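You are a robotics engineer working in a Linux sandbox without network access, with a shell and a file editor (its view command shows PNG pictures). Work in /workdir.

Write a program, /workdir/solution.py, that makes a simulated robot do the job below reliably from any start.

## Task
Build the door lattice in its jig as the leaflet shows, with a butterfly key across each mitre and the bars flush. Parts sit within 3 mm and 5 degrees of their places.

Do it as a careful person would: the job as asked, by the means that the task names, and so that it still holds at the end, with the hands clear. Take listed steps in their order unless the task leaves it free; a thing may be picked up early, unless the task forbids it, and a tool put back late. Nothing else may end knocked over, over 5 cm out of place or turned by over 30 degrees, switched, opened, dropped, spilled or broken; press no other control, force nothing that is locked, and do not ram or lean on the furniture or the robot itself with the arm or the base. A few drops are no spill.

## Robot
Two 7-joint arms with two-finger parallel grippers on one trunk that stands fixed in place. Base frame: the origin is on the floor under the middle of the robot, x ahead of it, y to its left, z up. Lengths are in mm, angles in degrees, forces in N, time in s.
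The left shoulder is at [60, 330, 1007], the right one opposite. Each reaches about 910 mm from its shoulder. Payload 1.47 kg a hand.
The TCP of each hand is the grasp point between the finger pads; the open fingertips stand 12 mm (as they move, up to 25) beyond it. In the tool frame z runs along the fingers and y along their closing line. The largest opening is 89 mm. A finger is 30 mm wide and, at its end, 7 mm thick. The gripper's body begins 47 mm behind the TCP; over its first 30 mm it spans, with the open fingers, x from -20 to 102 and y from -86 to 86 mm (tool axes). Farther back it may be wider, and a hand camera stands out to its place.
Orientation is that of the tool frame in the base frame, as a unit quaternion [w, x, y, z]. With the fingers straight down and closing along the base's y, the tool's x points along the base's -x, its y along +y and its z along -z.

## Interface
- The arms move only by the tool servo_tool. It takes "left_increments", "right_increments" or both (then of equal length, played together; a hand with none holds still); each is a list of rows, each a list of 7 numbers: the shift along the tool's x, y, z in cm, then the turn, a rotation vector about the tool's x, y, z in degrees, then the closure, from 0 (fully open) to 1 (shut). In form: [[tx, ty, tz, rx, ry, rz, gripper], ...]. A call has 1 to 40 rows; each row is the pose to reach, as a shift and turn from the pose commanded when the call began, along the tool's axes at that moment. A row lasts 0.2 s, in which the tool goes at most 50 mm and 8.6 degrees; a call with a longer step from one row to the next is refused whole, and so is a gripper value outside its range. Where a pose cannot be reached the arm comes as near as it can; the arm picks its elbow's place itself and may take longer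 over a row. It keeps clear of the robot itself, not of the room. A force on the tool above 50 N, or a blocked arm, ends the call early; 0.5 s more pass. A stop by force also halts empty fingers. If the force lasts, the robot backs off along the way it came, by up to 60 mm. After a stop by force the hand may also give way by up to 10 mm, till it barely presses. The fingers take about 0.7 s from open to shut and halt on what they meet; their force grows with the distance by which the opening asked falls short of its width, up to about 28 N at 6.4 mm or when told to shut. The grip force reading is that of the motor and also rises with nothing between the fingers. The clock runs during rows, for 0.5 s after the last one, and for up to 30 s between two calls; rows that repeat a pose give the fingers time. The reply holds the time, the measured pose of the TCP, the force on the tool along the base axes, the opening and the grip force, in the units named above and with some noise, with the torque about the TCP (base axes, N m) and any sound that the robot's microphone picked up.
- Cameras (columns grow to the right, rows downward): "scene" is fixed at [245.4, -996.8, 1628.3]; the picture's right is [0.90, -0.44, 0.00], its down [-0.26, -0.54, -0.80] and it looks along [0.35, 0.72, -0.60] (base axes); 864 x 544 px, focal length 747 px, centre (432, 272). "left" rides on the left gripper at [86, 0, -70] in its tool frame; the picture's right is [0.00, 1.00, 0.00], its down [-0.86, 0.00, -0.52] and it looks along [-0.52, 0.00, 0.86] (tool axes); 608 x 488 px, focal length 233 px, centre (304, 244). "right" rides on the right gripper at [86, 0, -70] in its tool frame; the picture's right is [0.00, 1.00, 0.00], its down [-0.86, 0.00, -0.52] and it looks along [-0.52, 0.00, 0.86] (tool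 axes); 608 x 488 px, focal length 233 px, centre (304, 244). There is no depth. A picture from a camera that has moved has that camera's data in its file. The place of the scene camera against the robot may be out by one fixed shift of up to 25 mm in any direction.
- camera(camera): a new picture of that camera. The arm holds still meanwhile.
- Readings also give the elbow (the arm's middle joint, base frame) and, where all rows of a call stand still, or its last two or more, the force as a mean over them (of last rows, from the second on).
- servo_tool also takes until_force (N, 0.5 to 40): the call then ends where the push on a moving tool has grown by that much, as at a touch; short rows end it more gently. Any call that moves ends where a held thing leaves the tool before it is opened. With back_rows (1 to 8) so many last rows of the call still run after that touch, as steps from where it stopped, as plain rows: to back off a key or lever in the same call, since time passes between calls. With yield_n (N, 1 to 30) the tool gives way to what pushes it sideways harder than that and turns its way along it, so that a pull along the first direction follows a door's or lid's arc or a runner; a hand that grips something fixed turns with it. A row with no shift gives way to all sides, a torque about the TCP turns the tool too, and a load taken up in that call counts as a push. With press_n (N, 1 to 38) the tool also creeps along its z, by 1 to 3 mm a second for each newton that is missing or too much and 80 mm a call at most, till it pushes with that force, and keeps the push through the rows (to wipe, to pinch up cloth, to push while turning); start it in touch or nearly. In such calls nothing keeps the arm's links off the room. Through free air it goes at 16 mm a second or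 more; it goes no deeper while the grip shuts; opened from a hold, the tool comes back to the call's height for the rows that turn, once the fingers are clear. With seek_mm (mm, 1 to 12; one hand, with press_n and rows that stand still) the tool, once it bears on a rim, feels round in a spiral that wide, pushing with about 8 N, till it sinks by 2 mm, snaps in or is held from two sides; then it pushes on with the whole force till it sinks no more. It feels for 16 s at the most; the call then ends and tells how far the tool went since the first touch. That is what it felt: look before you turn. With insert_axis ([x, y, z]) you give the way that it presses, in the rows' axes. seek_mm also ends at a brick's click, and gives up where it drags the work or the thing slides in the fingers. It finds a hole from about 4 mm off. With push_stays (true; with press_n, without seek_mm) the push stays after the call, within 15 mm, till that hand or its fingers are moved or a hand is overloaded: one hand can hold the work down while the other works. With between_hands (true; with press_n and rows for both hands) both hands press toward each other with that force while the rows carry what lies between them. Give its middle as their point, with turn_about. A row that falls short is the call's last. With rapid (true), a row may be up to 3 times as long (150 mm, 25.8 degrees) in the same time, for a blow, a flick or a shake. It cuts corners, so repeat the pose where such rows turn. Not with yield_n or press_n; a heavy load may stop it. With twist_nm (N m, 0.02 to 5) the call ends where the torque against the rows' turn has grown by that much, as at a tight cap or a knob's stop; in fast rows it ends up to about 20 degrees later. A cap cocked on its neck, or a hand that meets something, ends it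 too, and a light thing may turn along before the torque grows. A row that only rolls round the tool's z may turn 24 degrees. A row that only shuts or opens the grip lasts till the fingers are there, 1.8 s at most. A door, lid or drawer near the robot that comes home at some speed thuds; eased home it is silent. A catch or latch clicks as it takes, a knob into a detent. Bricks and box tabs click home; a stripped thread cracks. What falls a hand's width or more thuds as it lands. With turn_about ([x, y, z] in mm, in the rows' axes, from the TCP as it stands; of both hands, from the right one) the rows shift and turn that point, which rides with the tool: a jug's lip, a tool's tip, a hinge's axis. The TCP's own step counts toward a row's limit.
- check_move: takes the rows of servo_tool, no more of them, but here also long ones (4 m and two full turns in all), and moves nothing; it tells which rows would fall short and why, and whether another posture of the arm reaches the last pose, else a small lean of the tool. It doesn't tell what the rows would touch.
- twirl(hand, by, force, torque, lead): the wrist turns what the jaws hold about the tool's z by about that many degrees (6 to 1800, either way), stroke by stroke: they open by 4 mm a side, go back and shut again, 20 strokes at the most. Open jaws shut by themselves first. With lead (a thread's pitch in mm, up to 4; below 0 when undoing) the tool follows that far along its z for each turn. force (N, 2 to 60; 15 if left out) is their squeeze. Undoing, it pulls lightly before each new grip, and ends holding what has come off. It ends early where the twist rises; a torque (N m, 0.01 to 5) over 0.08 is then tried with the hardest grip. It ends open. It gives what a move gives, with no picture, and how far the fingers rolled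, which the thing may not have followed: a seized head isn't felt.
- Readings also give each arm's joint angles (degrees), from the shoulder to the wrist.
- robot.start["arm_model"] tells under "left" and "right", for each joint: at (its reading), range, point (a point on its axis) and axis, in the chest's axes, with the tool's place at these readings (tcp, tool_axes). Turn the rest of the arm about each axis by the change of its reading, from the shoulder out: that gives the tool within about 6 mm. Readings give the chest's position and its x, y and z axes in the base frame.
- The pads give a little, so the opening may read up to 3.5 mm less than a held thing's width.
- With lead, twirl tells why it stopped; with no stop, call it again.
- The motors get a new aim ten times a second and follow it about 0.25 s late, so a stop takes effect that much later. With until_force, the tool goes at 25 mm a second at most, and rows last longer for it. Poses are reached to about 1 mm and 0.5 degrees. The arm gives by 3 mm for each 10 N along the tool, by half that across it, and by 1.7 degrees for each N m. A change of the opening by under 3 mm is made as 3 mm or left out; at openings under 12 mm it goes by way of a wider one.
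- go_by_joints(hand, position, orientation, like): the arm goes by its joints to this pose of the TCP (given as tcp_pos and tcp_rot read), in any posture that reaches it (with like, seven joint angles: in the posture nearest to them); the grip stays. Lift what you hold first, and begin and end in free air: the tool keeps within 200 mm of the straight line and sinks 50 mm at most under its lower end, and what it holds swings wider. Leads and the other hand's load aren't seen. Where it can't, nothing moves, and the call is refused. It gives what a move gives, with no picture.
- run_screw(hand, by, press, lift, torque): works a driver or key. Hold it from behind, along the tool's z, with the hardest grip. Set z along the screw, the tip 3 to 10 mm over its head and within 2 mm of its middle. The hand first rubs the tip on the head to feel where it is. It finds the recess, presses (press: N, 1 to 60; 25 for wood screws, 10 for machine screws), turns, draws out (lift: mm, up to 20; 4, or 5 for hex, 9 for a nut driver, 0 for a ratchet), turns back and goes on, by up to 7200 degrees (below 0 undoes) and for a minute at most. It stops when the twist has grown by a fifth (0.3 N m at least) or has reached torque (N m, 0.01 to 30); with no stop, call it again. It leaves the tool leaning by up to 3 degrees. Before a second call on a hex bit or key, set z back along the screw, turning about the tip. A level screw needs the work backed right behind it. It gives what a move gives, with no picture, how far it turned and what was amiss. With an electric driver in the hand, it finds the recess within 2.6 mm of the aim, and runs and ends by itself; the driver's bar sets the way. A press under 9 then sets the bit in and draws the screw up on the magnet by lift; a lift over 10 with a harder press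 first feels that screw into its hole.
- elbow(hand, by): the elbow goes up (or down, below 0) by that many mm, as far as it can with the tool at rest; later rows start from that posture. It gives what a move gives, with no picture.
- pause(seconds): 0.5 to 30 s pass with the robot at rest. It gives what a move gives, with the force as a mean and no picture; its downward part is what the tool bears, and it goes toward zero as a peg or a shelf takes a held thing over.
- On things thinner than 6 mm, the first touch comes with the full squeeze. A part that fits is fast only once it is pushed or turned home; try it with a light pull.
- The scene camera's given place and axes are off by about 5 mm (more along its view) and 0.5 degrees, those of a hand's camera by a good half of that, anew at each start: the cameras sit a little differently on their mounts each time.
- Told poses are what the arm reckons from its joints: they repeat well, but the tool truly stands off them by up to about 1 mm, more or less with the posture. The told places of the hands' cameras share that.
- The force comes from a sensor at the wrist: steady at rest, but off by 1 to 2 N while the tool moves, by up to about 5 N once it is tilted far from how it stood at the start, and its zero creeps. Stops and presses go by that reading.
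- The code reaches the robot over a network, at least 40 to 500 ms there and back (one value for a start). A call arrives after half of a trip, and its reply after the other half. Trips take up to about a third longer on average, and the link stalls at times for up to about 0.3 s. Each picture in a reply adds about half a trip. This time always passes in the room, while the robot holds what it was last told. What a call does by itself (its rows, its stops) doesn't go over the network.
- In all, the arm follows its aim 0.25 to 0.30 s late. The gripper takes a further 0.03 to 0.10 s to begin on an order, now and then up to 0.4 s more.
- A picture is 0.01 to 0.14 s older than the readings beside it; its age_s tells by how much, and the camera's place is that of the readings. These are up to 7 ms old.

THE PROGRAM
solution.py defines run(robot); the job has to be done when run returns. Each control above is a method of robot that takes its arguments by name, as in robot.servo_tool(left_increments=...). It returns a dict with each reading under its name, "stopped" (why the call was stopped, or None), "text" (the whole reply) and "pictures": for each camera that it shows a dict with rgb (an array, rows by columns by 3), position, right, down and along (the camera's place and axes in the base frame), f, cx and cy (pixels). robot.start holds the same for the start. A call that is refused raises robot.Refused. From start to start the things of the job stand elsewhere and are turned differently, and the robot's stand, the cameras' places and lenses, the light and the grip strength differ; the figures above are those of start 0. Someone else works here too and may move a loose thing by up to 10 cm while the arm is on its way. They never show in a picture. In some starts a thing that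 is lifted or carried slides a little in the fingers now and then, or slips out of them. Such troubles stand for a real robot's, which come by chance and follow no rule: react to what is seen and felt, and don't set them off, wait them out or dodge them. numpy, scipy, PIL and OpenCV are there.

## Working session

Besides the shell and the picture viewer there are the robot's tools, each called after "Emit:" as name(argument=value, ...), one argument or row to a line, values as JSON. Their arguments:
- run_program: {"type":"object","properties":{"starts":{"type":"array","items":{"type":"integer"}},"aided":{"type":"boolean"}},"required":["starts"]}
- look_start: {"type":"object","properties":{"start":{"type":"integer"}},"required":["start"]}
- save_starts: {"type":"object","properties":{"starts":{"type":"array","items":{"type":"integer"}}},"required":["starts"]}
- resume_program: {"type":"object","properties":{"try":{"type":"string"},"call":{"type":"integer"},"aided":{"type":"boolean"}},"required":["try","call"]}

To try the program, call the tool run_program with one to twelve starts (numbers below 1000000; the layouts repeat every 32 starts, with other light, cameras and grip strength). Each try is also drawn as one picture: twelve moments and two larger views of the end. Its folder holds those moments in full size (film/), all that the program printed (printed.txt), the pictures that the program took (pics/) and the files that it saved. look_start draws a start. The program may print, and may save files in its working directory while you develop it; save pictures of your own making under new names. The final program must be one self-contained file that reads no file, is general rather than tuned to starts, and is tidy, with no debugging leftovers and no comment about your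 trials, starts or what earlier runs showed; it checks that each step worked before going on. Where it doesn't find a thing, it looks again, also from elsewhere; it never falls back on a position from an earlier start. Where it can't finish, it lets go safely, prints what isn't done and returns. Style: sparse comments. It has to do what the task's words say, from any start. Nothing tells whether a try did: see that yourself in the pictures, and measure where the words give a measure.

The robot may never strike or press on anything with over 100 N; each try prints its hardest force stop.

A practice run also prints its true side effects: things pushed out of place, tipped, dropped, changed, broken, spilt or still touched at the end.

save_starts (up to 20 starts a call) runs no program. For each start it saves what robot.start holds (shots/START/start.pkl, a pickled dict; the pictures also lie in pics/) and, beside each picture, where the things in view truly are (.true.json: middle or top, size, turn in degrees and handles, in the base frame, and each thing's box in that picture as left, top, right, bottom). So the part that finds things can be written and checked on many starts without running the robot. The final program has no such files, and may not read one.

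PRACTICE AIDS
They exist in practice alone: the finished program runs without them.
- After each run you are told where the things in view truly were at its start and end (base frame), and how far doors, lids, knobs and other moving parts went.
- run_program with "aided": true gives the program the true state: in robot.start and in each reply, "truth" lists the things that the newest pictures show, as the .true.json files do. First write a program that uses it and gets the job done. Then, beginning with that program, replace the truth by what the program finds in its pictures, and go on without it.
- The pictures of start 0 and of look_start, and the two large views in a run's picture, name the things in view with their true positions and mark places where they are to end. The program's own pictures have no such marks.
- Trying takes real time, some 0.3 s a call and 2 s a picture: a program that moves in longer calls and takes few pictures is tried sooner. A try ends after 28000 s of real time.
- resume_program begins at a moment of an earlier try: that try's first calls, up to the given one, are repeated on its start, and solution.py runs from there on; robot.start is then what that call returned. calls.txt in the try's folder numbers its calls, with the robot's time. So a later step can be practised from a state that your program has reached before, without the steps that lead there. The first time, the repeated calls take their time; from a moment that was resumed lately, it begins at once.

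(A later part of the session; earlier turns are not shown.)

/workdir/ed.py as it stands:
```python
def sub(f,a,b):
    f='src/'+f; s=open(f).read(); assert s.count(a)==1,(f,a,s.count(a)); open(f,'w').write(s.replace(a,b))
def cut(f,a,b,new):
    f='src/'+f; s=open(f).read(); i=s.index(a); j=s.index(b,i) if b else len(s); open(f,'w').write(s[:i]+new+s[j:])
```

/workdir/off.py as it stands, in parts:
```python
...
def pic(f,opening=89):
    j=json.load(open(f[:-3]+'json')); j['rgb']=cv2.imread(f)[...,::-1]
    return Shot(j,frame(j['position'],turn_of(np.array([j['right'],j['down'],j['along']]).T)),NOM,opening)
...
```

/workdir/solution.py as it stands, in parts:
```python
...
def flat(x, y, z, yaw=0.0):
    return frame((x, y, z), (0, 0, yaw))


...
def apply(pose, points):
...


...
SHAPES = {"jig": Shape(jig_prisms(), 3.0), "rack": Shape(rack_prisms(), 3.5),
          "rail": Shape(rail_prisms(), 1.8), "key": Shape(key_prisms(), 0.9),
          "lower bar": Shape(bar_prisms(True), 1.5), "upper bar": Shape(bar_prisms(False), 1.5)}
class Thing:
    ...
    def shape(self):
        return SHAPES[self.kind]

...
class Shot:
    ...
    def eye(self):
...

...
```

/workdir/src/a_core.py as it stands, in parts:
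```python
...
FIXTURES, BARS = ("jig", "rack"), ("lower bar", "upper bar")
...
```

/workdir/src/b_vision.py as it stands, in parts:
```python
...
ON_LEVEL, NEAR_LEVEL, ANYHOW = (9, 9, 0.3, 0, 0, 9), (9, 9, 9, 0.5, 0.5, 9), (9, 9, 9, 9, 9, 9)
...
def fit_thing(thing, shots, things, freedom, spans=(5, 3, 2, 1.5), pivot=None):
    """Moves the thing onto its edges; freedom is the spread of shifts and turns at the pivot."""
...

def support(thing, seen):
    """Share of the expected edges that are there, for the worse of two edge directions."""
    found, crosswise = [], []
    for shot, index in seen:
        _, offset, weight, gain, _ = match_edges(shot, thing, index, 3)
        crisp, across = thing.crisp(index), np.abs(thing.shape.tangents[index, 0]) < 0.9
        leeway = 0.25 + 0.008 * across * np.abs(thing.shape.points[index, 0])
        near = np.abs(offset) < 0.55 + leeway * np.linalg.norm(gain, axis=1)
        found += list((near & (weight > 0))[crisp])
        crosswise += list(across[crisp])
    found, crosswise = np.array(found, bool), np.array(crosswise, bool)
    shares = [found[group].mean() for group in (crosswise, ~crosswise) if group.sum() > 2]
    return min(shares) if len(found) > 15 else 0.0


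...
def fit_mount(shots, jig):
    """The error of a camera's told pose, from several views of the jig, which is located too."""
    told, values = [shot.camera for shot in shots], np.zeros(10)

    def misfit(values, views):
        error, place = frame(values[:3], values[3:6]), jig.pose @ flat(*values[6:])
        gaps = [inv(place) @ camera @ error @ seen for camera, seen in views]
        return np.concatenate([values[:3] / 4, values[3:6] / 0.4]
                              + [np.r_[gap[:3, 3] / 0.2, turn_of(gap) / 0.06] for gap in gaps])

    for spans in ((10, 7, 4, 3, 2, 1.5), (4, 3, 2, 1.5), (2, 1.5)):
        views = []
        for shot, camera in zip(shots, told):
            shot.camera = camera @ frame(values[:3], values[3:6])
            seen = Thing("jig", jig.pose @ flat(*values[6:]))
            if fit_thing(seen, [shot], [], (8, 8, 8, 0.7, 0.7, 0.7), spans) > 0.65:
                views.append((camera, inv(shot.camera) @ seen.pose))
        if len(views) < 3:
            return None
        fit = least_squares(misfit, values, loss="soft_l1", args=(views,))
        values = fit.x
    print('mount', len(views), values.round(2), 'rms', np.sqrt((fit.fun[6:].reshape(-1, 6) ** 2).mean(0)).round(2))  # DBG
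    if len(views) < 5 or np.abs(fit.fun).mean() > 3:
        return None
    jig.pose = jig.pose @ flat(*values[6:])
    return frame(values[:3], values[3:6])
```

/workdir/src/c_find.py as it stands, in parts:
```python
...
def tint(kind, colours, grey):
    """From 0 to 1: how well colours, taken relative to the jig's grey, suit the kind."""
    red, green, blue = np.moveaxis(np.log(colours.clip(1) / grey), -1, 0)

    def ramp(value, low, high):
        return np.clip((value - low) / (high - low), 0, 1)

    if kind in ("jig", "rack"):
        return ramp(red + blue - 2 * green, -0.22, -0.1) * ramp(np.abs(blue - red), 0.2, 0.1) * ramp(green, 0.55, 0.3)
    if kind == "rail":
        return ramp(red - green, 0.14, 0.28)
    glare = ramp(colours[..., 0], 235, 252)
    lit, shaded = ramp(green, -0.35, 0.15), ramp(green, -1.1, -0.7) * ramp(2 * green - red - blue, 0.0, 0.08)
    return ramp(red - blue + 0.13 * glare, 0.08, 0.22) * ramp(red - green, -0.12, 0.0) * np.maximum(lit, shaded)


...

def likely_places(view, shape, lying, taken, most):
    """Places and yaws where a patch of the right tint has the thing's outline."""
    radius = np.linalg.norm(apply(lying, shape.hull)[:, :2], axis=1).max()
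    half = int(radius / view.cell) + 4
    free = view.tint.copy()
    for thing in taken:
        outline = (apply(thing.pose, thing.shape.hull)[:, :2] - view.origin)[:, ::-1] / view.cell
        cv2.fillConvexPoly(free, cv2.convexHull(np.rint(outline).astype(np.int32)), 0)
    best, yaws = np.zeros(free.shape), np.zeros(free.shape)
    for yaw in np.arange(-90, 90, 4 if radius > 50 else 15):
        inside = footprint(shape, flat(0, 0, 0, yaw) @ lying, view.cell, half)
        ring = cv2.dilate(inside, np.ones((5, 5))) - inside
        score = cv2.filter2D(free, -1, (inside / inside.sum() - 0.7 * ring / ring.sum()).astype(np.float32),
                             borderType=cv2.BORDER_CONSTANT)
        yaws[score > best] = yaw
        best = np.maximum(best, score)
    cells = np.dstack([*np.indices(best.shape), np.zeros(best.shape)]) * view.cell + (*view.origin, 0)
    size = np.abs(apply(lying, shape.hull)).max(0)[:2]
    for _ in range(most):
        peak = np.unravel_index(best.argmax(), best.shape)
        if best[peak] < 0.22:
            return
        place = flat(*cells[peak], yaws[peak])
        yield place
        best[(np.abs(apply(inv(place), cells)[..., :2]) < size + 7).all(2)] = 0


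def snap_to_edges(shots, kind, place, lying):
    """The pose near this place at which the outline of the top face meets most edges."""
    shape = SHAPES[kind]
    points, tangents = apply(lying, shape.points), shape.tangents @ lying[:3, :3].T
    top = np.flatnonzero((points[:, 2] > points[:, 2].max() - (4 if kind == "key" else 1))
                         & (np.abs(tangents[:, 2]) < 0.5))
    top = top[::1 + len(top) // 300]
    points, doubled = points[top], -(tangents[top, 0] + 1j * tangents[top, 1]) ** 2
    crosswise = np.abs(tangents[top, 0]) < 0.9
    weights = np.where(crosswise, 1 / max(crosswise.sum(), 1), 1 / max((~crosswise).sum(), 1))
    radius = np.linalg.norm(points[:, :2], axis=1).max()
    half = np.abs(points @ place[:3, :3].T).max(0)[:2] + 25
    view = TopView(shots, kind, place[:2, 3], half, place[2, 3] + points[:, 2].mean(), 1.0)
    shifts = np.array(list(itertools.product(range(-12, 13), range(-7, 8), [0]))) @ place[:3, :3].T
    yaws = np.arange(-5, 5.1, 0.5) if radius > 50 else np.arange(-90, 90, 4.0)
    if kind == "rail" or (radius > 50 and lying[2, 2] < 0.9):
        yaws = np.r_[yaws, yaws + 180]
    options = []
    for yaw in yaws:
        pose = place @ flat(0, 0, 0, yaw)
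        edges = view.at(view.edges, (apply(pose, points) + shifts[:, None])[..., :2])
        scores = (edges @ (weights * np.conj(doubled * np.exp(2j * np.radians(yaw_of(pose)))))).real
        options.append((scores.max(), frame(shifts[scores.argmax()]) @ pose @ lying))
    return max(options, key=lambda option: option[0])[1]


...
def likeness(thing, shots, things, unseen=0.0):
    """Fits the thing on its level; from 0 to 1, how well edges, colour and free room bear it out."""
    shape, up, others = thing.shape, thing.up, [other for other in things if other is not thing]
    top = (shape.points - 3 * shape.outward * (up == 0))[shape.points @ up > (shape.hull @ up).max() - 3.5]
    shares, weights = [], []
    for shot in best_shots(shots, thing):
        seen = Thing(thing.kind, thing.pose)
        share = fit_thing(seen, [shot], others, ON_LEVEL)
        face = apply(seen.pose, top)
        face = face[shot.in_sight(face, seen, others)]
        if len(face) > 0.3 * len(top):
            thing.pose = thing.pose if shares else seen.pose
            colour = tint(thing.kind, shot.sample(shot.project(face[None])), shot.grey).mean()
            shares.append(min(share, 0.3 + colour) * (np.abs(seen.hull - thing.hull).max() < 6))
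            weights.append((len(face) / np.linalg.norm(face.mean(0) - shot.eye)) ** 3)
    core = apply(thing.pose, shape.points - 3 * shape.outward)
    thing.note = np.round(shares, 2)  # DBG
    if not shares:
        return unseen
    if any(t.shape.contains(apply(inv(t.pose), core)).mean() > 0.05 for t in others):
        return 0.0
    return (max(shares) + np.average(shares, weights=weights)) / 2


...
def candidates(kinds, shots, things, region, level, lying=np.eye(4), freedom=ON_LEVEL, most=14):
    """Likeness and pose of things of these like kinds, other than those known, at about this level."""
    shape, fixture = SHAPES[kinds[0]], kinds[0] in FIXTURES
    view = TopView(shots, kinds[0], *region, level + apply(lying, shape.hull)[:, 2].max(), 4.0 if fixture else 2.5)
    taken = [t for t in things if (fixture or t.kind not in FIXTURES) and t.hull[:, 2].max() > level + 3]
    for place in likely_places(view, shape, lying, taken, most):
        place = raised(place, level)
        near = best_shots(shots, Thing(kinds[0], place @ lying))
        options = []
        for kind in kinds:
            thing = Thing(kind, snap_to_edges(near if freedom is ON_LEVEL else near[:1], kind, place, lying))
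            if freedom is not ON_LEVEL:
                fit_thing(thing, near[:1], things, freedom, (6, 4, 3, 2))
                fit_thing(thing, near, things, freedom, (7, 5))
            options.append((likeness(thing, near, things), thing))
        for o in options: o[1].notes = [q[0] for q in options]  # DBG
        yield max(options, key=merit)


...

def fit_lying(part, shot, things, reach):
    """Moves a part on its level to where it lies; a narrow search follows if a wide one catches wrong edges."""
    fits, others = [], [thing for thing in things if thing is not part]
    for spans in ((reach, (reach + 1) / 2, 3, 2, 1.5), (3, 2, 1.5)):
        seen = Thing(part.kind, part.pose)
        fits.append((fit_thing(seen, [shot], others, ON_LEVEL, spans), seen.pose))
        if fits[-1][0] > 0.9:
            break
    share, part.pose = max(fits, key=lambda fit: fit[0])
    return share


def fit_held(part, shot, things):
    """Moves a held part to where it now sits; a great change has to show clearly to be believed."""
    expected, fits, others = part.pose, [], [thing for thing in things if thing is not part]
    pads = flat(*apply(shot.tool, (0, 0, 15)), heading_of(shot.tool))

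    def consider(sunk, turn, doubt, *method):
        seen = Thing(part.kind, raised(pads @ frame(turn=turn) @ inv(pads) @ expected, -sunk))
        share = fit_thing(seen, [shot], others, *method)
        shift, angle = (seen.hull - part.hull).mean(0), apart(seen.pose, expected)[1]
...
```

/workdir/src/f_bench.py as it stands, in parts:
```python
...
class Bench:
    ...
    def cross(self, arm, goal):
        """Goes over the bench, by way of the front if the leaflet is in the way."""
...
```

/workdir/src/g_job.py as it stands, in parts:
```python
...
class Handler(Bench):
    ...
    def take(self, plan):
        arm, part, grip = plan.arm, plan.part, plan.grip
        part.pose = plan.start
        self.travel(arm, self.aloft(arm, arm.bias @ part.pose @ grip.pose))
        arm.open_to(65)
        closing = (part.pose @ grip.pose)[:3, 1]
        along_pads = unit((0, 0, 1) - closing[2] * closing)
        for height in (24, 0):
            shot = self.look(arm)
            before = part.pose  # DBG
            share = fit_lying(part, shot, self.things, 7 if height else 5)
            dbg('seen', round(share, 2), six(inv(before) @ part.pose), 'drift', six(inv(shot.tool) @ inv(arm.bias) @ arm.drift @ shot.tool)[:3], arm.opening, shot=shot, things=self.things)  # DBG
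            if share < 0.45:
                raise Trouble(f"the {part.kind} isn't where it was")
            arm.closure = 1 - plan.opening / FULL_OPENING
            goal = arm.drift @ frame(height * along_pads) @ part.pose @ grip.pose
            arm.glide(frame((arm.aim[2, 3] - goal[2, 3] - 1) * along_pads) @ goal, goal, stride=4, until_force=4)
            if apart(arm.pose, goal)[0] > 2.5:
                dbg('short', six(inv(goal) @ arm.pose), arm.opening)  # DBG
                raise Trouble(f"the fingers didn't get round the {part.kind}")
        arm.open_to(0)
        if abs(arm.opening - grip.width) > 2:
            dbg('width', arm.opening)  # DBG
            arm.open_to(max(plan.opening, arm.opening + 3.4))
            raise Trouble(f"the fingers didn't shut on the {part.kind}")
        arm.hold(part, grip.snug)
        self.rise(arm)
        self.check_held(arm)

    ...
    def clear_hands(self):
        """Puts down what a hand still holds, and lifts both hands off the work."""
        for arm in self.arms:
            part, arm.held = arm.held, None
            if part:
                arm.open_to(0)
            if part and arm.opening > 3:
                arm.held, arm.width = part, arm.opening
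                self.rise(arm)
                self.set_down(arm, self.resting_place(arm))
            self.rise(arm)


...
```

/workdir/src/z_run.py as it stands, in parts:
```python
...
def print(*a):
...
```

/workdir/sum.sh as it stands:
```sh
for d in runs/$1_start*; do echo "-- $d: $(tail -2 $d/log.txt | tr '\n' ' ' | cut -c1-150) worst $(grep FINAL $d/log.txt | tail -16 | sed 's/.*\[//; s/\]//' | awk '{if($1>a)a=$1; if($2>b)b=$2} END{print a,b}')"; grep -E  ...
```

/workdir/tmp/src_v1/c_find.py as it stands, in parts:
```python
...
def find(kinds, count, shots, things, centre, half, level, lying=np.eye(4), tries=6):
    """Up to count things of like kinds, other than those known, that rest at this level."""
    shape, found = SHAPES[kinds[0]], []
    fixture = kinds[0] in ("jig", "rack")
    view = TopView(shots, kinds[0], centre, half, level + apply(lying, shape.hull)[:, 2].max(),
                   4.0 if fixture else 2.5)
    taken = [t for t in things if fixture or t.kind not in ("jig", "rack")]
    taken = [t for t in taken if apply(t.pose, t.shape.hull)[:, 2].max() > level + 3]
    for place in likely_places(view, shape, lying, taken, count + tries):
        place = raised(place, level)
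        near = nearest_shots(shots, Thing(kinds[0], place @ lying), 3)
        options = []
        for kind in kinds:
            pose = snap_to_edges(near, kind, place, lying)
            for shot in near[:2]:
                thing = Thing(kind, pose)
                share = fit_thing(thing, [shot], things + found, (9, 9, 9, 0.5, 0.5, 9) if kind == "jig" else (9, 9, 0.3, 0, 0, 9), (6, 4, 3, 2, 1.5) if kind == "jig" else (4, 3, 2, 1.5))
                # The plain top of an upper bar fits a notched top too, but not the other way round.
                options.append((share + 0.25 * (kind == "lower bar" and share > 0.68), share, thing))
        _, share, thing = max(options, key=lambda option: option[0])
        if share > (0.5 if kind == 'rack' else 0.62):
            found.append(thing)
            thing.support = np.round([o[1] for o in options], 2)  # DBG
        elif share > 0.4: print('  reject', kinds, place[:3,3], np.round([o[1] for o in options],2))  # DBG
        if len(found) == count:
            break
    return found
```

View /workdir/tmp/a.png

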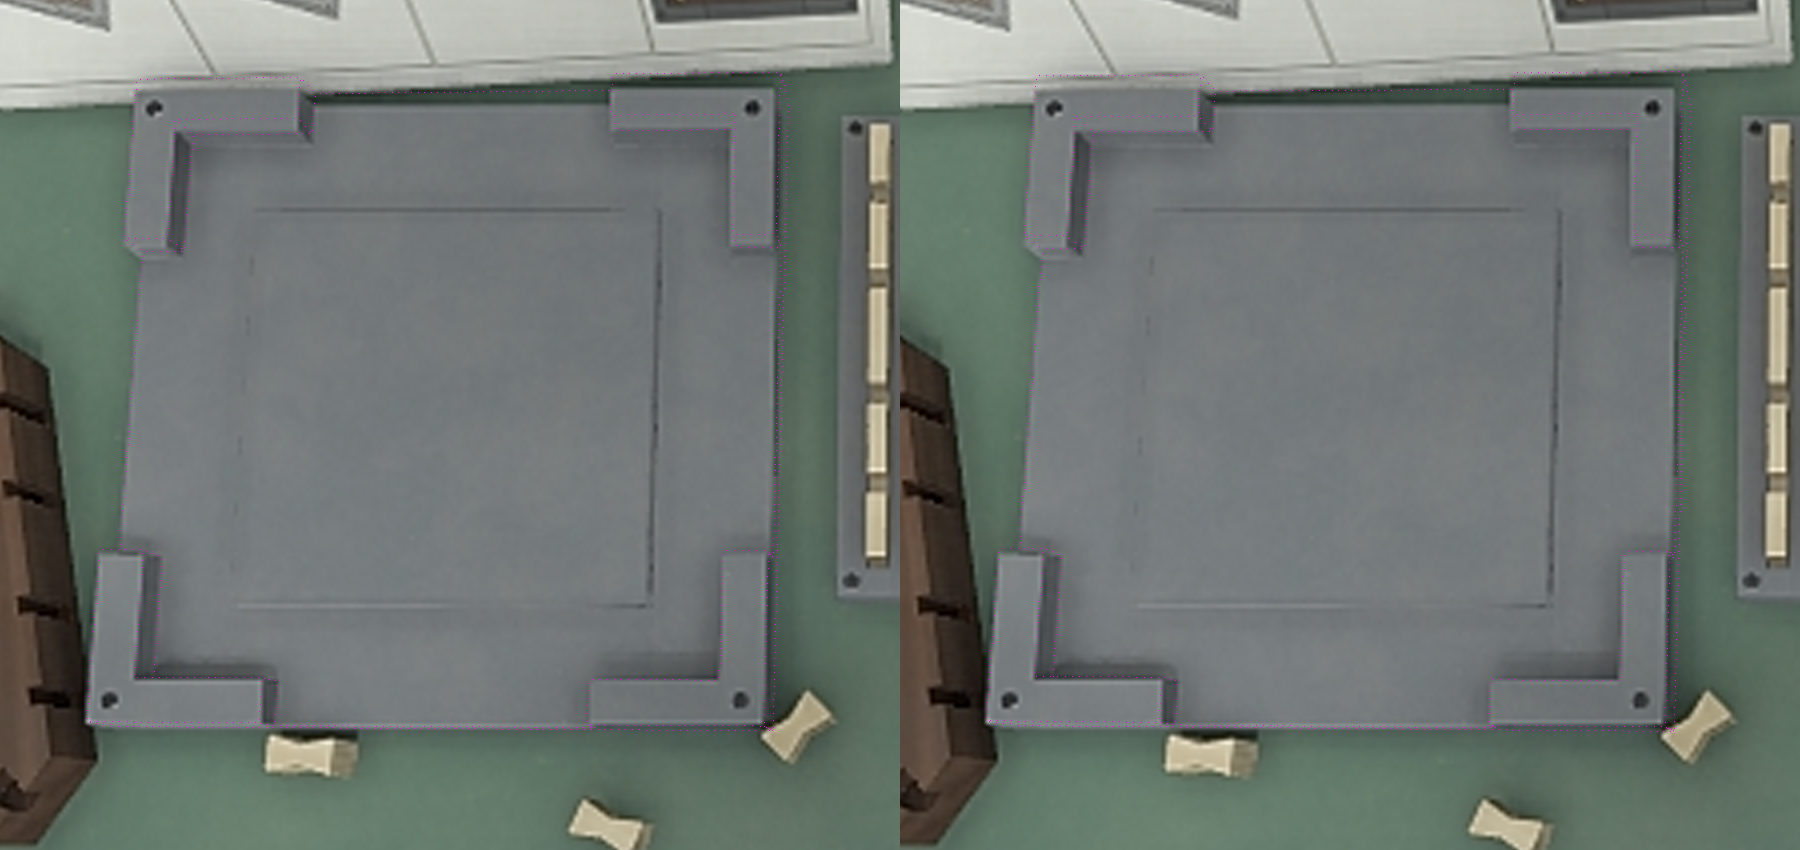

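```bash
cd /workdir; cat > tmp/e.py <<'E'
from ed import *
cut('c_find.py','def fit_lying','def fit_held','')
sub('b_vision.py','''def support(thing, seen):''','''def fit_best(thing, shots, things, freedom, spans=(5, 3, 2, 1.5)):
    """Like fit_thing, but narrower searches follow where a wide one has caught a wrong edge."""
    start, fits = thing.pose, []
    for widest in (spans[0], 3, 1.8):
        thing.pose = start
        fits.append((fit_thing(thing, shots, things, freedom, np.minimum(spans, widest)), thing.pose))
        if fits[-1][0] > 0.9:
            break
    share, thing.pose = max(fits, key=lambda fit: fit[0])
    return share


def support(thing, seen):''')
sub('b_vision.py','if fit_thing(seen, [shot], [], (8, 8, 8,','if fit_best(seen, [shot], [], (8, 8, 8,')
sub('g_job.py','''fit_lying(part, shot, self.things, 7 if height else 5)''','''fit_best(part, [shot], self.things, ON_LEVEL, (7, 4, 3, 2, 1.5) if height else (5, 3, 2, 1.5))''')
sub('c_find.py','''        share = fit_thing(seen, [shot], others, ON_LEVEL)
''','''        share = (fit_best if thing.kind in FIXTURES else fit_thing)(seen, [shot], others, ON_LEVEL)
''')
sub('c_find.py','''                fit_thing(thing, near[:1], things, freedom, (6, 4, 3, 2))
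                fit_thing(thing, near, things, freedom, (7, 5))
''','''                fit_best(thing, near, things, freedom, (7, 5, 4, 3, 2, 1.5))
''')
sub('c_find.py','snap_to_edges(near if freedom is ON_LEVEL else near[:1], kind, place, lying)','snap_to_edges(near, kind, place, lying)')
sub('g_job.py','''        for arm in self.arms:
            with contextlib.suppress(Trouble):
                self.cross(''','''        for arm in self.arms if self.jig else ():
            with contextlib.suppress(Trouble):
                self.cross(''')
E
PYTHONPATH=. python tmp/e.py; grep -n "candidates(" src/*.py; cat > t26.py <<'E'
from off import *
o=[]
for d in sorted(glob.glob('runs/0[23]*_start*'))[int(sys.argv[1])::2]:
    n=int(d.split('start')[1])
    if n<64: continue
    for f in sorted(glob.glob(d+'/pics/004_right.png')+glob.glob(d+'/pics/005_left.png'))+(sorted(glob.glob(d+'/pics/*.png'))[-4:] if n==136 else []):
        sh,j=max(candidates(["jig"], [pic(f)], [], ((650, 0), (350, 500)), 740., freedom=NEAR_LEVEL, most=1),key=lambda o:o[0],default=(0,None))
        o.append(f'{n}:{sh:.2f}')
print(*o)
E
export OMP_NUM_THREADS=1; python t26.py 0 & python t26.py 1; wait; grep -h "^mount" runs/0{29,30,31,32,35}_start*/log.txt | sed 's/\[[^]]*\] rms//' | tr -d '[]' | awk '{m=0; for(i=3;i<=8;i++) if($i>m)m=$i; printf "%d:%.1f ",$2,m}'
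```

```text
src/c_find.py:152:def candidates(kinds, shots, things, region, level, lying=np.eye(4), freedom=ON_LEVEL, most=14):
src/f_bench.py:90:                for share, jig in candidates(["jig"], [arm.shoot()], [], ((650, 0), (350, 500)), self.level,
src/f_bench.py:122:        for share, rack in () if self.rack else candidates(["rack"], shots, self.things, region, self.level, most=4):
src/f_bench.py:163:            found = candidates(kinds, shots, self.things, area, self.level + height)
81:0.84 83:1.00 85:0.97 87:0.98 89:1.00 91:0.84 101:1.00 103:0.93 93:0.93 95:0.99 97:1.00 99:1.00 105:0.99 107:0.99 109:1.00 111:0.96 113:0.85 113:0.84 115:0.99 109:0.99 117:0.95 119:0.98 121:0.89 123:0.77 125:0.90 127:1.00 129:1.00 131:1.00 133:1.00 135:0.84 137:1.00
80:1.00 82:0.90 82:0.83 84:0.98 86:1.00 88:0.96 90:0.98 100:0.91 102:1.00 92:0.81 94:0.97 96:0.99 98:0.96 104:0.99 106:0.95 106:0.96 108:0.99 110:0.90 112:0.98 114:0.91 107:0.99 116:0.99 118:1.00 120:0.99 122:0.97 124:0.74 126:0.99 128:0.97 130:0.98 132:0.92 134:1.00 136:0.99 136:0.89 136:0.96 136:0.88 136:0.93 136:0.91
7:0.9 7:1.1 7:1.7 7:1.3 7:1.6 7:1.5 7:2.4 7:1.0 7:2.1 7:1.6 7:1.9 7:1.6 7:1.0 7:1.2 7:1.2 7:1.7 7:3.4 7:3.8 7:1.6 7:1.5 7:1.0 7:1.2 7:3.2 7:1.1 7:1.6 7:0.8 7:0.8 7:5.0 7:1.2 7:2.4 7:2.1 7:2.4 7:0.9 7:1.1 7:1.1 7:1.6 7:1.5 7:1.8 7:1.0 7:2.1 7:2.0 7:1.4 7:1.5 7:0.9 7:1.1 7:1.5 7:0.6 7:1.4 7:2.9 7:1.5 7:2.8 7:1.0 7:1.6 7:1.0 7:1.5 7:1.4 7:1.4 7:1.5 7:1.2 7:1.1 7:0.6 7:1.0 7:1.6 7:1.3 7:1.5 7:1.7 7:1.8 7:0.9 7:2.0 7:1.5 7:0.6 7:0.8 7:1.6 7:1.5 7:1.4 7:0.9 7:4.4 7:2.4 7:1.5 7:1.2 7:1.4 7:1.6 7:1.2 7:1.2 7:2.5 7:1.9 7:1.9 7:2.3 7:2.4 7:1.0 7:1.6 7:0.7 7:1.7 7:4.8 7:2.1 7:1.7 7:1.5 7:1.5 7:1.2 7:1.5 7:1.6 7:0.8 7:1.6 7:1.5 7:1.0 7:1.5 7:1.6 7:3.7 7:1.2 7:1.5 7:2.3 7:1.6 7:1.3 7:1.7 7:3.1 7:1.6 7:2.9 7:1.5 
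```

```bash
cd /workdir; cat > tmp/e.py <<'E'
from ed import *
f='c_find.py'
sub(f,'def likely_places(view, shape, lying, taken, most):','def likely_places(view, shape, taken, most):')
sub(f,'np.linalg.norm(apply(lying, shape.hull)[:, :2], axis=1).max()','np.linalg.norm(shape.high[:2])')
sub(f,'flat(0, 0, 0, yaw) @ lying, view.cell','flat(0, 0, 0, yaw), view.cell')
sub(f,'''    size = np.abs(apply(lying, shape.hull)).max(0)[:2]
''','')
sub(f,'< size + 7)','< shape.high[:2] + 7)')
sub(f,'def snap_to_edges(shots, kind, place, lying):','def snap_to_edges(shots, kind, place):')
sub(f,'''    shape = SHAPES[kind]
    points, tangents = apply(lying, shape.points), shape.tangents @ lying[:3, :3].T
''','''    points, tangents = SHAPES[kind].points, SHAPES[kind].tangents
''')
sub(f,'if kind == "rail" or (radius > 50 and lying[2, 2] < 0.9):','if kind == "rail":')
sub(f,'@ pose @ lying))','@ pose))')
sub(f,'level, lying=np.eye(4), freedom=ON_LEVEL, most=14):','level):')
sub(f,'level + apply(lying, shape.hull)[:, 2].max(),','level + shape.high[2],')
sub(f,'likely_places(view, shape, lying, taken, most):\n        place','likely_places(view, shape, taken, 4 if fixture else 14):\n        place')
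sub(f,'Thing(kinds[0], place @ lying)','Thing(kinds[0], place)')
sub(f,'kind, place, lying))','kind, place))')
sub(f,'''            if freedom is not ON_LEVEL:
                fit_best(thing, near, things, freedom,''','''            if kind == "jig":
                fit_best(thing, near, things, NEAR_LEVEL,''')
f='f_bench.py'
sub(f,''' self.level,
                                             freedom=NEAR_LEVEL, most=4):''',' self.level):')
sub(f,'self.level, most=4)','self.level)')
E
PYTHONPATH=. python tmp/e.py; sh mk.sh; grep -v "# DBG" solution.py | sed '/^import pickle/,$d' | awk 'length>120{print NR": "length}'
```

```text
1079: 121
```

Emit:
run_program(
  starts=[136,138,139,140,141,142,143,144,145,146,147,148],
)

```text
start 136: the program ran to its end; ended at 953 s after 590 calls; force stops 0; side effects: none; picture: runs/036_start136/film.png
truly, at the start (base frame, mm): 
truly, at the end (base frame, mm):

start 138: the program ran to its end; ended at 738 s after 512 calls; force stops 0; side effects: none; picture: runs/036_start138/film.png
truly, at the start (base frame, mm): 
truly, at the end (base frame, mm): mitred side middle [780.0, 80.0, 759.0], turned 90.0 degrees; butterfly key middle [780.0, 189.0, 770.0], turned -45.0 degrees; mitred side middle [562.0, 80.0, 759.0], turned -90.0 degrees; butterfly key middle [780.0, -29.0, 770.0], turned 45.0 degrees; mitred side middle [671.0, -29.0, 759.0], turned 0.0 degrees; butterfly key middle [562.0, 190.0, 770.0], turned 45.0 degrees; mitred side middle [671.0, 189.0, 759.0], turned 180.0 degrees; butterfly key middle [562.0, -29.0, 770.0], turned 135.0 degrees; lattice bar middle [737.0, 80.0, 761.0], turned -90.0 degrees; lattice bar middle [697.0, 80.0, 761.0], turned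 -90.0 degrees; lattice bar middle [605.0, 80.0, 761.0], turned 90.0 degrees; lattice bar middle [645.0, 80.0, 761.0], turned 90.0 degrees; lattice bar middle [671.0, 147.0, 761.0], turned 0.0 degrees; lattice bar middle [671.0, 107.0, 761.0], turned 0.0 degrees; lattice bar middle [671.0, 15.0, 761.0], turned 0.0 degrees; lattice bar middle [672.0, 54.0, 761.0], turned 0.0 degrees

start 139: the program ran to its end; ended at 819 s after 567 calls; force stops 0; side effects: none; picture: runs/036_start139/film.png
truly, at the start (base frame, mm): 
truly, at the end (base frame, mm): mitred side middle [621.0, 89.0, 759.0], turned 180.0 degrees; butterfly key middle [730.0, 89.0, 770.0], turned -45.0 degrees; mitred side middle [621.0, -129.0, 759.0], turned 0.0 degrees; butterfly key middle [511.0, -129.0, 770.0], turned -45.0 degrees; mitred side middle [730.0, -21.0, 759.0], turned 90.0 degrees; butterfly key middle [512.0, 89.0, 770.0], turned -135.0 degrees; mitred side middle [512.0, -20.0, 759.0], turned -90.0 degrees; butterfly key middle [729.0, -130.0, 770.0], turned 45.0 degrees; lattice bar middle [554.0, -20.0, 761.0], turned 90.0 degrees; lattice bar middle [594.0, -20.0, 761.0], turned 90.0 degrees; lattice bar middle [646.0, -20.0, 761.0], turned 90.0 degrees; lattice bar middle [686.0, -20.0, 761.0], turned 90.0 degrees; lattice bar middle [620.0, 45.0, 761.0], turned 0.0 degrees; lattice bar middle [620.0, 5.0, 761.0], turned 0.0 degrees; lattice bar middle [620.0, -46.0, 761.0], turned 0.0 degrees; lattice bar middle [621.0, -86.0, 761.0], turned 0.0 degrees

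start 140: the program ran to its end; ended at 997 s after 545 calls; force stops 0; side effects: none; picture: runs/036_start140/film.png
truly, at the start (base frame, mm): 
truly, at the end (base frame, mm): mitred side middle [730.0, 30.0, 759.0], turned 90.0 degrees; butterfly key middle [730.0, -80.0, 770.0], turned 45.0 degrees; mitred side middle [621.0, -79.0, 759.0], turned 0.0 degrees; butterfly key middle [730.0, 139.0, 770.0], turned -45.0 degrees; mitred side middle [621.0, 139.0, 759.0], turned 180.0 degrees; butterfly key middle [512.0, -80.0, 770.0], turned -45.0 degrees; mitred side middle [512.0, 30.0, 759.0], turned -90.0 degrees; butterfly key middle [512.0, 139.0, 770.0], turned 45.0 degrees; lattice bar middle [555.0, 30.0, 761.0], turned 90.0 degrees; lattice bar middle [595.0, 30.0, 761.0], turned 90.0 degrees; lattice bar middle [647.0, 30.0, 761.0], turned 90.0 degrees; lattice bar middle [687.0, 30.0, 761.0], turned 90.0 degrees; lattice bar middle [621.0, 56.0, 761.0], turned 0.0 degrees; lattice bar middle [621.0, 96.0, 761.0], turned 0.0 degrees; lattice bar middle [621.0, 4.0, 761.0], turned 0.0 degrees; lattice bar middle [621.0, -36.0, 761.0], turned 0.0 degrees

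start 141: the program ran to its end; ended at 834 s after 550 calls; force stops 0; side effects: none; picture: runs/036_start141/film.png
truly, at the start (base frame, mm): 
truly, at the end (base frame, mm): mitred side middle [671.0, 189.0, 759.0], turned 180.0 degrees; butterfly key middle [562.0, 189.0, 770.0], turned 45.0 degrees; mitred side middle [780.0, 80.0, 759.0], turned 90.0 degrees; butterfly key middle [562.0, -29.0, 770.0], turned -45.0 degrees; mitred side middle [671.0, -29.0, 759.0], turned 0.0 degrees; butterfly key middle [780.0, 189.0, 770.0], turned -45.0 degrees; mitred side middle [562.0, 80.0, 759.0], turned -90.0 degrees; butterfly key middle [780.0, -29.0, 770.0], turned -135.0 degrees; lattice bar middle [738.0, 80.0, 761.0], turned -90.0 degrees; lattice bar middle [698.0, 80.0, 761.0], turned -90.0 degrees; lattice bar middle [606.0, 80.0, 761.0], turned -90.0 degrees; lattice bar middle [646.0, 80.0, 761.0], turned 90.0 degrees; lattice bar middle [672.0, 14.0, 761.0], turned 0.0 degrees; lattice bar middle [672.0, 54.0, 761.0], turned 0.0 degrees; lattice bar middle [672.0, 106.0, 761.0], turned 0.0 degrees; lattice bar middle [671.0, 146.0, 761.0], turned 0.0 degrees

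start 142: the program ran to its end; ended at 719 s after 511 calls; force stops 0; side effects: none; picture: runs/036_start142/film.png
truly, at the start (base frame, mm): 
truly, at the end (base frame, mm):

start 143: the program ran to its end; ended at 752 s after 505 calls; force stops 0; side effects: none; picture: runs/036_start143/film.png
truly, at the start (base frame, mm): 
truly, at the end (base frame, mm):

start 144: the program ran to its end; ended at 961 s after 538 calls; force stops 0; side effects: none; picture: runs/036_start144/film.png
truly, at the start (base frame, mm): 
truly, at the end (base frame, mm): mitred side middle [721.0, 139.0, 759.0], turned -180.0 degrees; butterfly key middle [830.0, -79.0, 770.0], turned 45.0 degrees; mitred side middle [612.0, 30.0, 759.0], turned -90.0 degrees; butterfly key middle [612.0, 139.0, 770.0], turned 45.0 degrees; mitred side middle [830.0, 30.0, 759.0], turned 90.0 degrees; butterfly key middle [831.0, 139.0, 770.0], turned -45.0 degrees; mitred side middle [721.0, -79.0, 759.0], turned 0.0 degrees; butterfly key middle [612.0, -79.0, 770.0], turned 135.0 degrees; lattice bar middle [787.0, 30.0, 761.0], turned -90.0 degrees; lattice bar middle [747.0, 30.0, 761.0], turned 90.0 degrees; lattice bar middle [655.0, 30.0, 761.0], turned 90.0 degrees; lattice bar middle [695.0, 30.0, 761.0], turned 90.0 degrees; lattice bar middle [721.0, -36.0, 761.0], turned 0.0 degrees; lattice bar middle [721.0, 56.0, 761.0], turned 0.0 degrees; lattice bar middle [721.0, 4.0, 761.0], turned 0.0 degrees; lattice bar middle [722.0, 96.0, 761.0], turned 0.0 degrees

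start 145: the program ran to its end; ended at 1018 s after 590 calls; force stops 0; side effects: none; picture: runs/036_start145/film.png
truly, at the start (base frame, mm): 
truly, at the end (base frame, mm):

start 146: the program ran to its end; ended at 1008 s after 540 calls; force stops 0; side effects: none; picture: runs/036_start146/film.png
truly, at the start (base frame, mm): 
truly, at the end (base frame, mm): mitred side middle [721.0, 139.0, 759.0], turned -180.0 degrees; mitred side middle [612.0, 30.0, 759.0], turned -90.0 degrees; butterfly key middle [612.0, -80.0, 770.0], turned -45.0 degrees; mitred side middle [830.0, 30.0, 759.0], turned 90.0 degrees; butterfly key middle [830.0, -79.0, 770.0], turned -135.0 degrees; mitred side middle [721.0, -79.0, 759.0], turned 0.0 degrees; butterfly key middle [830.0, 139.0, 770.0], turned -44.0 degrees; lattice bar middle [788.0, 30.0, 761.0], turned -90.0 degrees; lattice bar middle [696.0, 30.0, 761.0], turned 90.0 degrees; lattice bar middle [748.0, 30.0, 761.0], turned -90.0 degrees; red door board middle [733.0, 670.0, 767.0], turned -90.0 degrees

start 147: the program ran to its end; ended at 751 s after 528 calls; force stops 0; side effects: none; picture: runs/036_start147/film.png
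truly, at the start (base frame, mm): 
truly, at the end (base frame, mm): mitred side middle [671.0, 89.0, 759.0], turned 180.0 degrees; butterfly key middle [561.0, 89.0, 770.0], turned -135.0 degrees; mitred side middle [671.0, -129.0, 759.0], turned 0.0 degrees; butterfly key middle [561.0, -129.0, 770.0], turned 135.0 degrees; mitred side middle [780.0, -20.0, 759.0], turned 90.0 degrees; butterfly key middle [780.0, 89.0, 770.0], turned 135.0 degrees; mitred side middle [562.0, -20.0, 759.0], turned -90.0 degrees; butterfly key middle [780.0, -129.0, 770.0], turned -135.0 degrees; lattice bar middle [737.0, -20.0, 761.0], turned 90.0 degrees; lattice bar middle [605.0, -20.0, 761.0], turned 90.0 degrees; lattice bar middle [645.0, -20.0, 761.0], turned 90.0 degrees; lattice bar middle [697.0, -20.0, 761.0], turned 90.0 degrees; lattice bar middle [670.0, 46.0, 761.0], turned 0.0 degrees; lattice bar middle [671.0, 6.0, 761.0], turned 0.0 degrees; lattice bar middle [671.0, -46.0, 761.0], turned 0.0 degrees; lattice bar middle [671.0, -86.0, 761.0], turned 0.0 degrees

start 148: the program ran to its end; ended at 833 s after 568 calls; force stops 0; side effects: none; picture: runs/036_start148/film.png
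truly, at the start (base frame, mm): 
truly, at the end (base frame, mm): mitred side middle [721.0, 189.0, 759.0], turned 180.0 degrees; butterfly key middle [831.0, 189.0, 770.0], turned -45.0 degrees; mitred side middle [612.0, 80.0, 759.0], turned -90.0 degrees; butterfly key middle [830.0, -29.0, 770.0], turned 44.0 degrees; mitred side middle [830.0, 80.0, 759.0], turned 90.0 degrees; butterfly key middle [612.0, -29.0, 770.0], turned -45.0 degrees; mitred side middle [721.0, -29.0, 759.0], turned 0.0 degrees; butterfly key middle [612.0, 189.0, 770.0], turned 45.0 degrees; lattice bar middle [747.0, 80.0, 761.0], turned -90.0 degrees; lattice bar middle [695.0, 80.0, 761.0], turned 90.0 degrees; lattice bar middle [787.0, 80.0, 761.0], turned 90.0 degrees; lattice bar middle [655.0, 80.0, 761.0], turned 90.0 degrees; lattice bar middle [722.0, 146.0, 761.0], turned 0.0 degrees; lattice bar middle [721.0, 106.0, 761.0], turned 0.0 degrees; lattice bar middle [722.0, 14.0, 761.0], turned 0.0 degrees; lattice bar middle [722.0, 54.0, 761.0], turned 0.0 degrees
```

```bash
cd /workdir; sh sum.sh 036 110 12
```

```text
-- runs/036_start136: The lattice is built. END 590 952.6  worst 1.55 0.64
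304 TROUBLE the lower bar slipped out of the fingers
320 anyhow lower bar 1.0 [ 685.44 -163.9   753.37  -89.91    0.75   -1.12]
437 TROUBLE the lower bar slipped out of the fingers
-- runs/036_start138: The lattice is built. END 512 738.1  worst 1.33 0.78
-- runs/036_start139: The lattice is built. END 567 818.7  worst 1.2 1.05
-- runs/036_start140: The lattice is built. END 545 996.9  worst 1.07 0.88
113 TROUBLE the rail isn't where it was
240 pressed -2.6148473379269035
-- runs/036_start141: The lattice is built. END 550 833.8  worst 1.1 0.99
225 TROUBLE the fingers didn't shut on the key
-- runs/036_start142: The lattice is built. END 511 718.8  worst 1.2 0.53
-- runs/036_start143: The lattice is built. END 505 751.8  worst 0.85 1.03
-- runs/036_start144: The lattice is built. END 538 960.5  worst 1.17 0.63
-- runs/036_start145: The lattice is built. END 590 1017.7  worst 1.54 1.18
120 TROUBLE the rail isn't where it was
253 pressed -3.295908491720297
-- runs/036_start146: The lattice is built. END 540 1007.5  worst 1.01 0.93
-- runs/036_start147: The lattice is built. END 528 751.1  worst 1.47 0.93
46 refused [563.53  68.71 855.19] [  2.5  22.4  14.8 139.6 -33.5 -28.9   7.2] [  27.   16.    1.  125.  107.  
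278 TROUBLE the key slipped out of the fingers
-- runs/036_start148: The lattice is built. END 568 833.0  worst 1.24 0.5
452 TROUBLE the upper bar slipped out of the fingers
```

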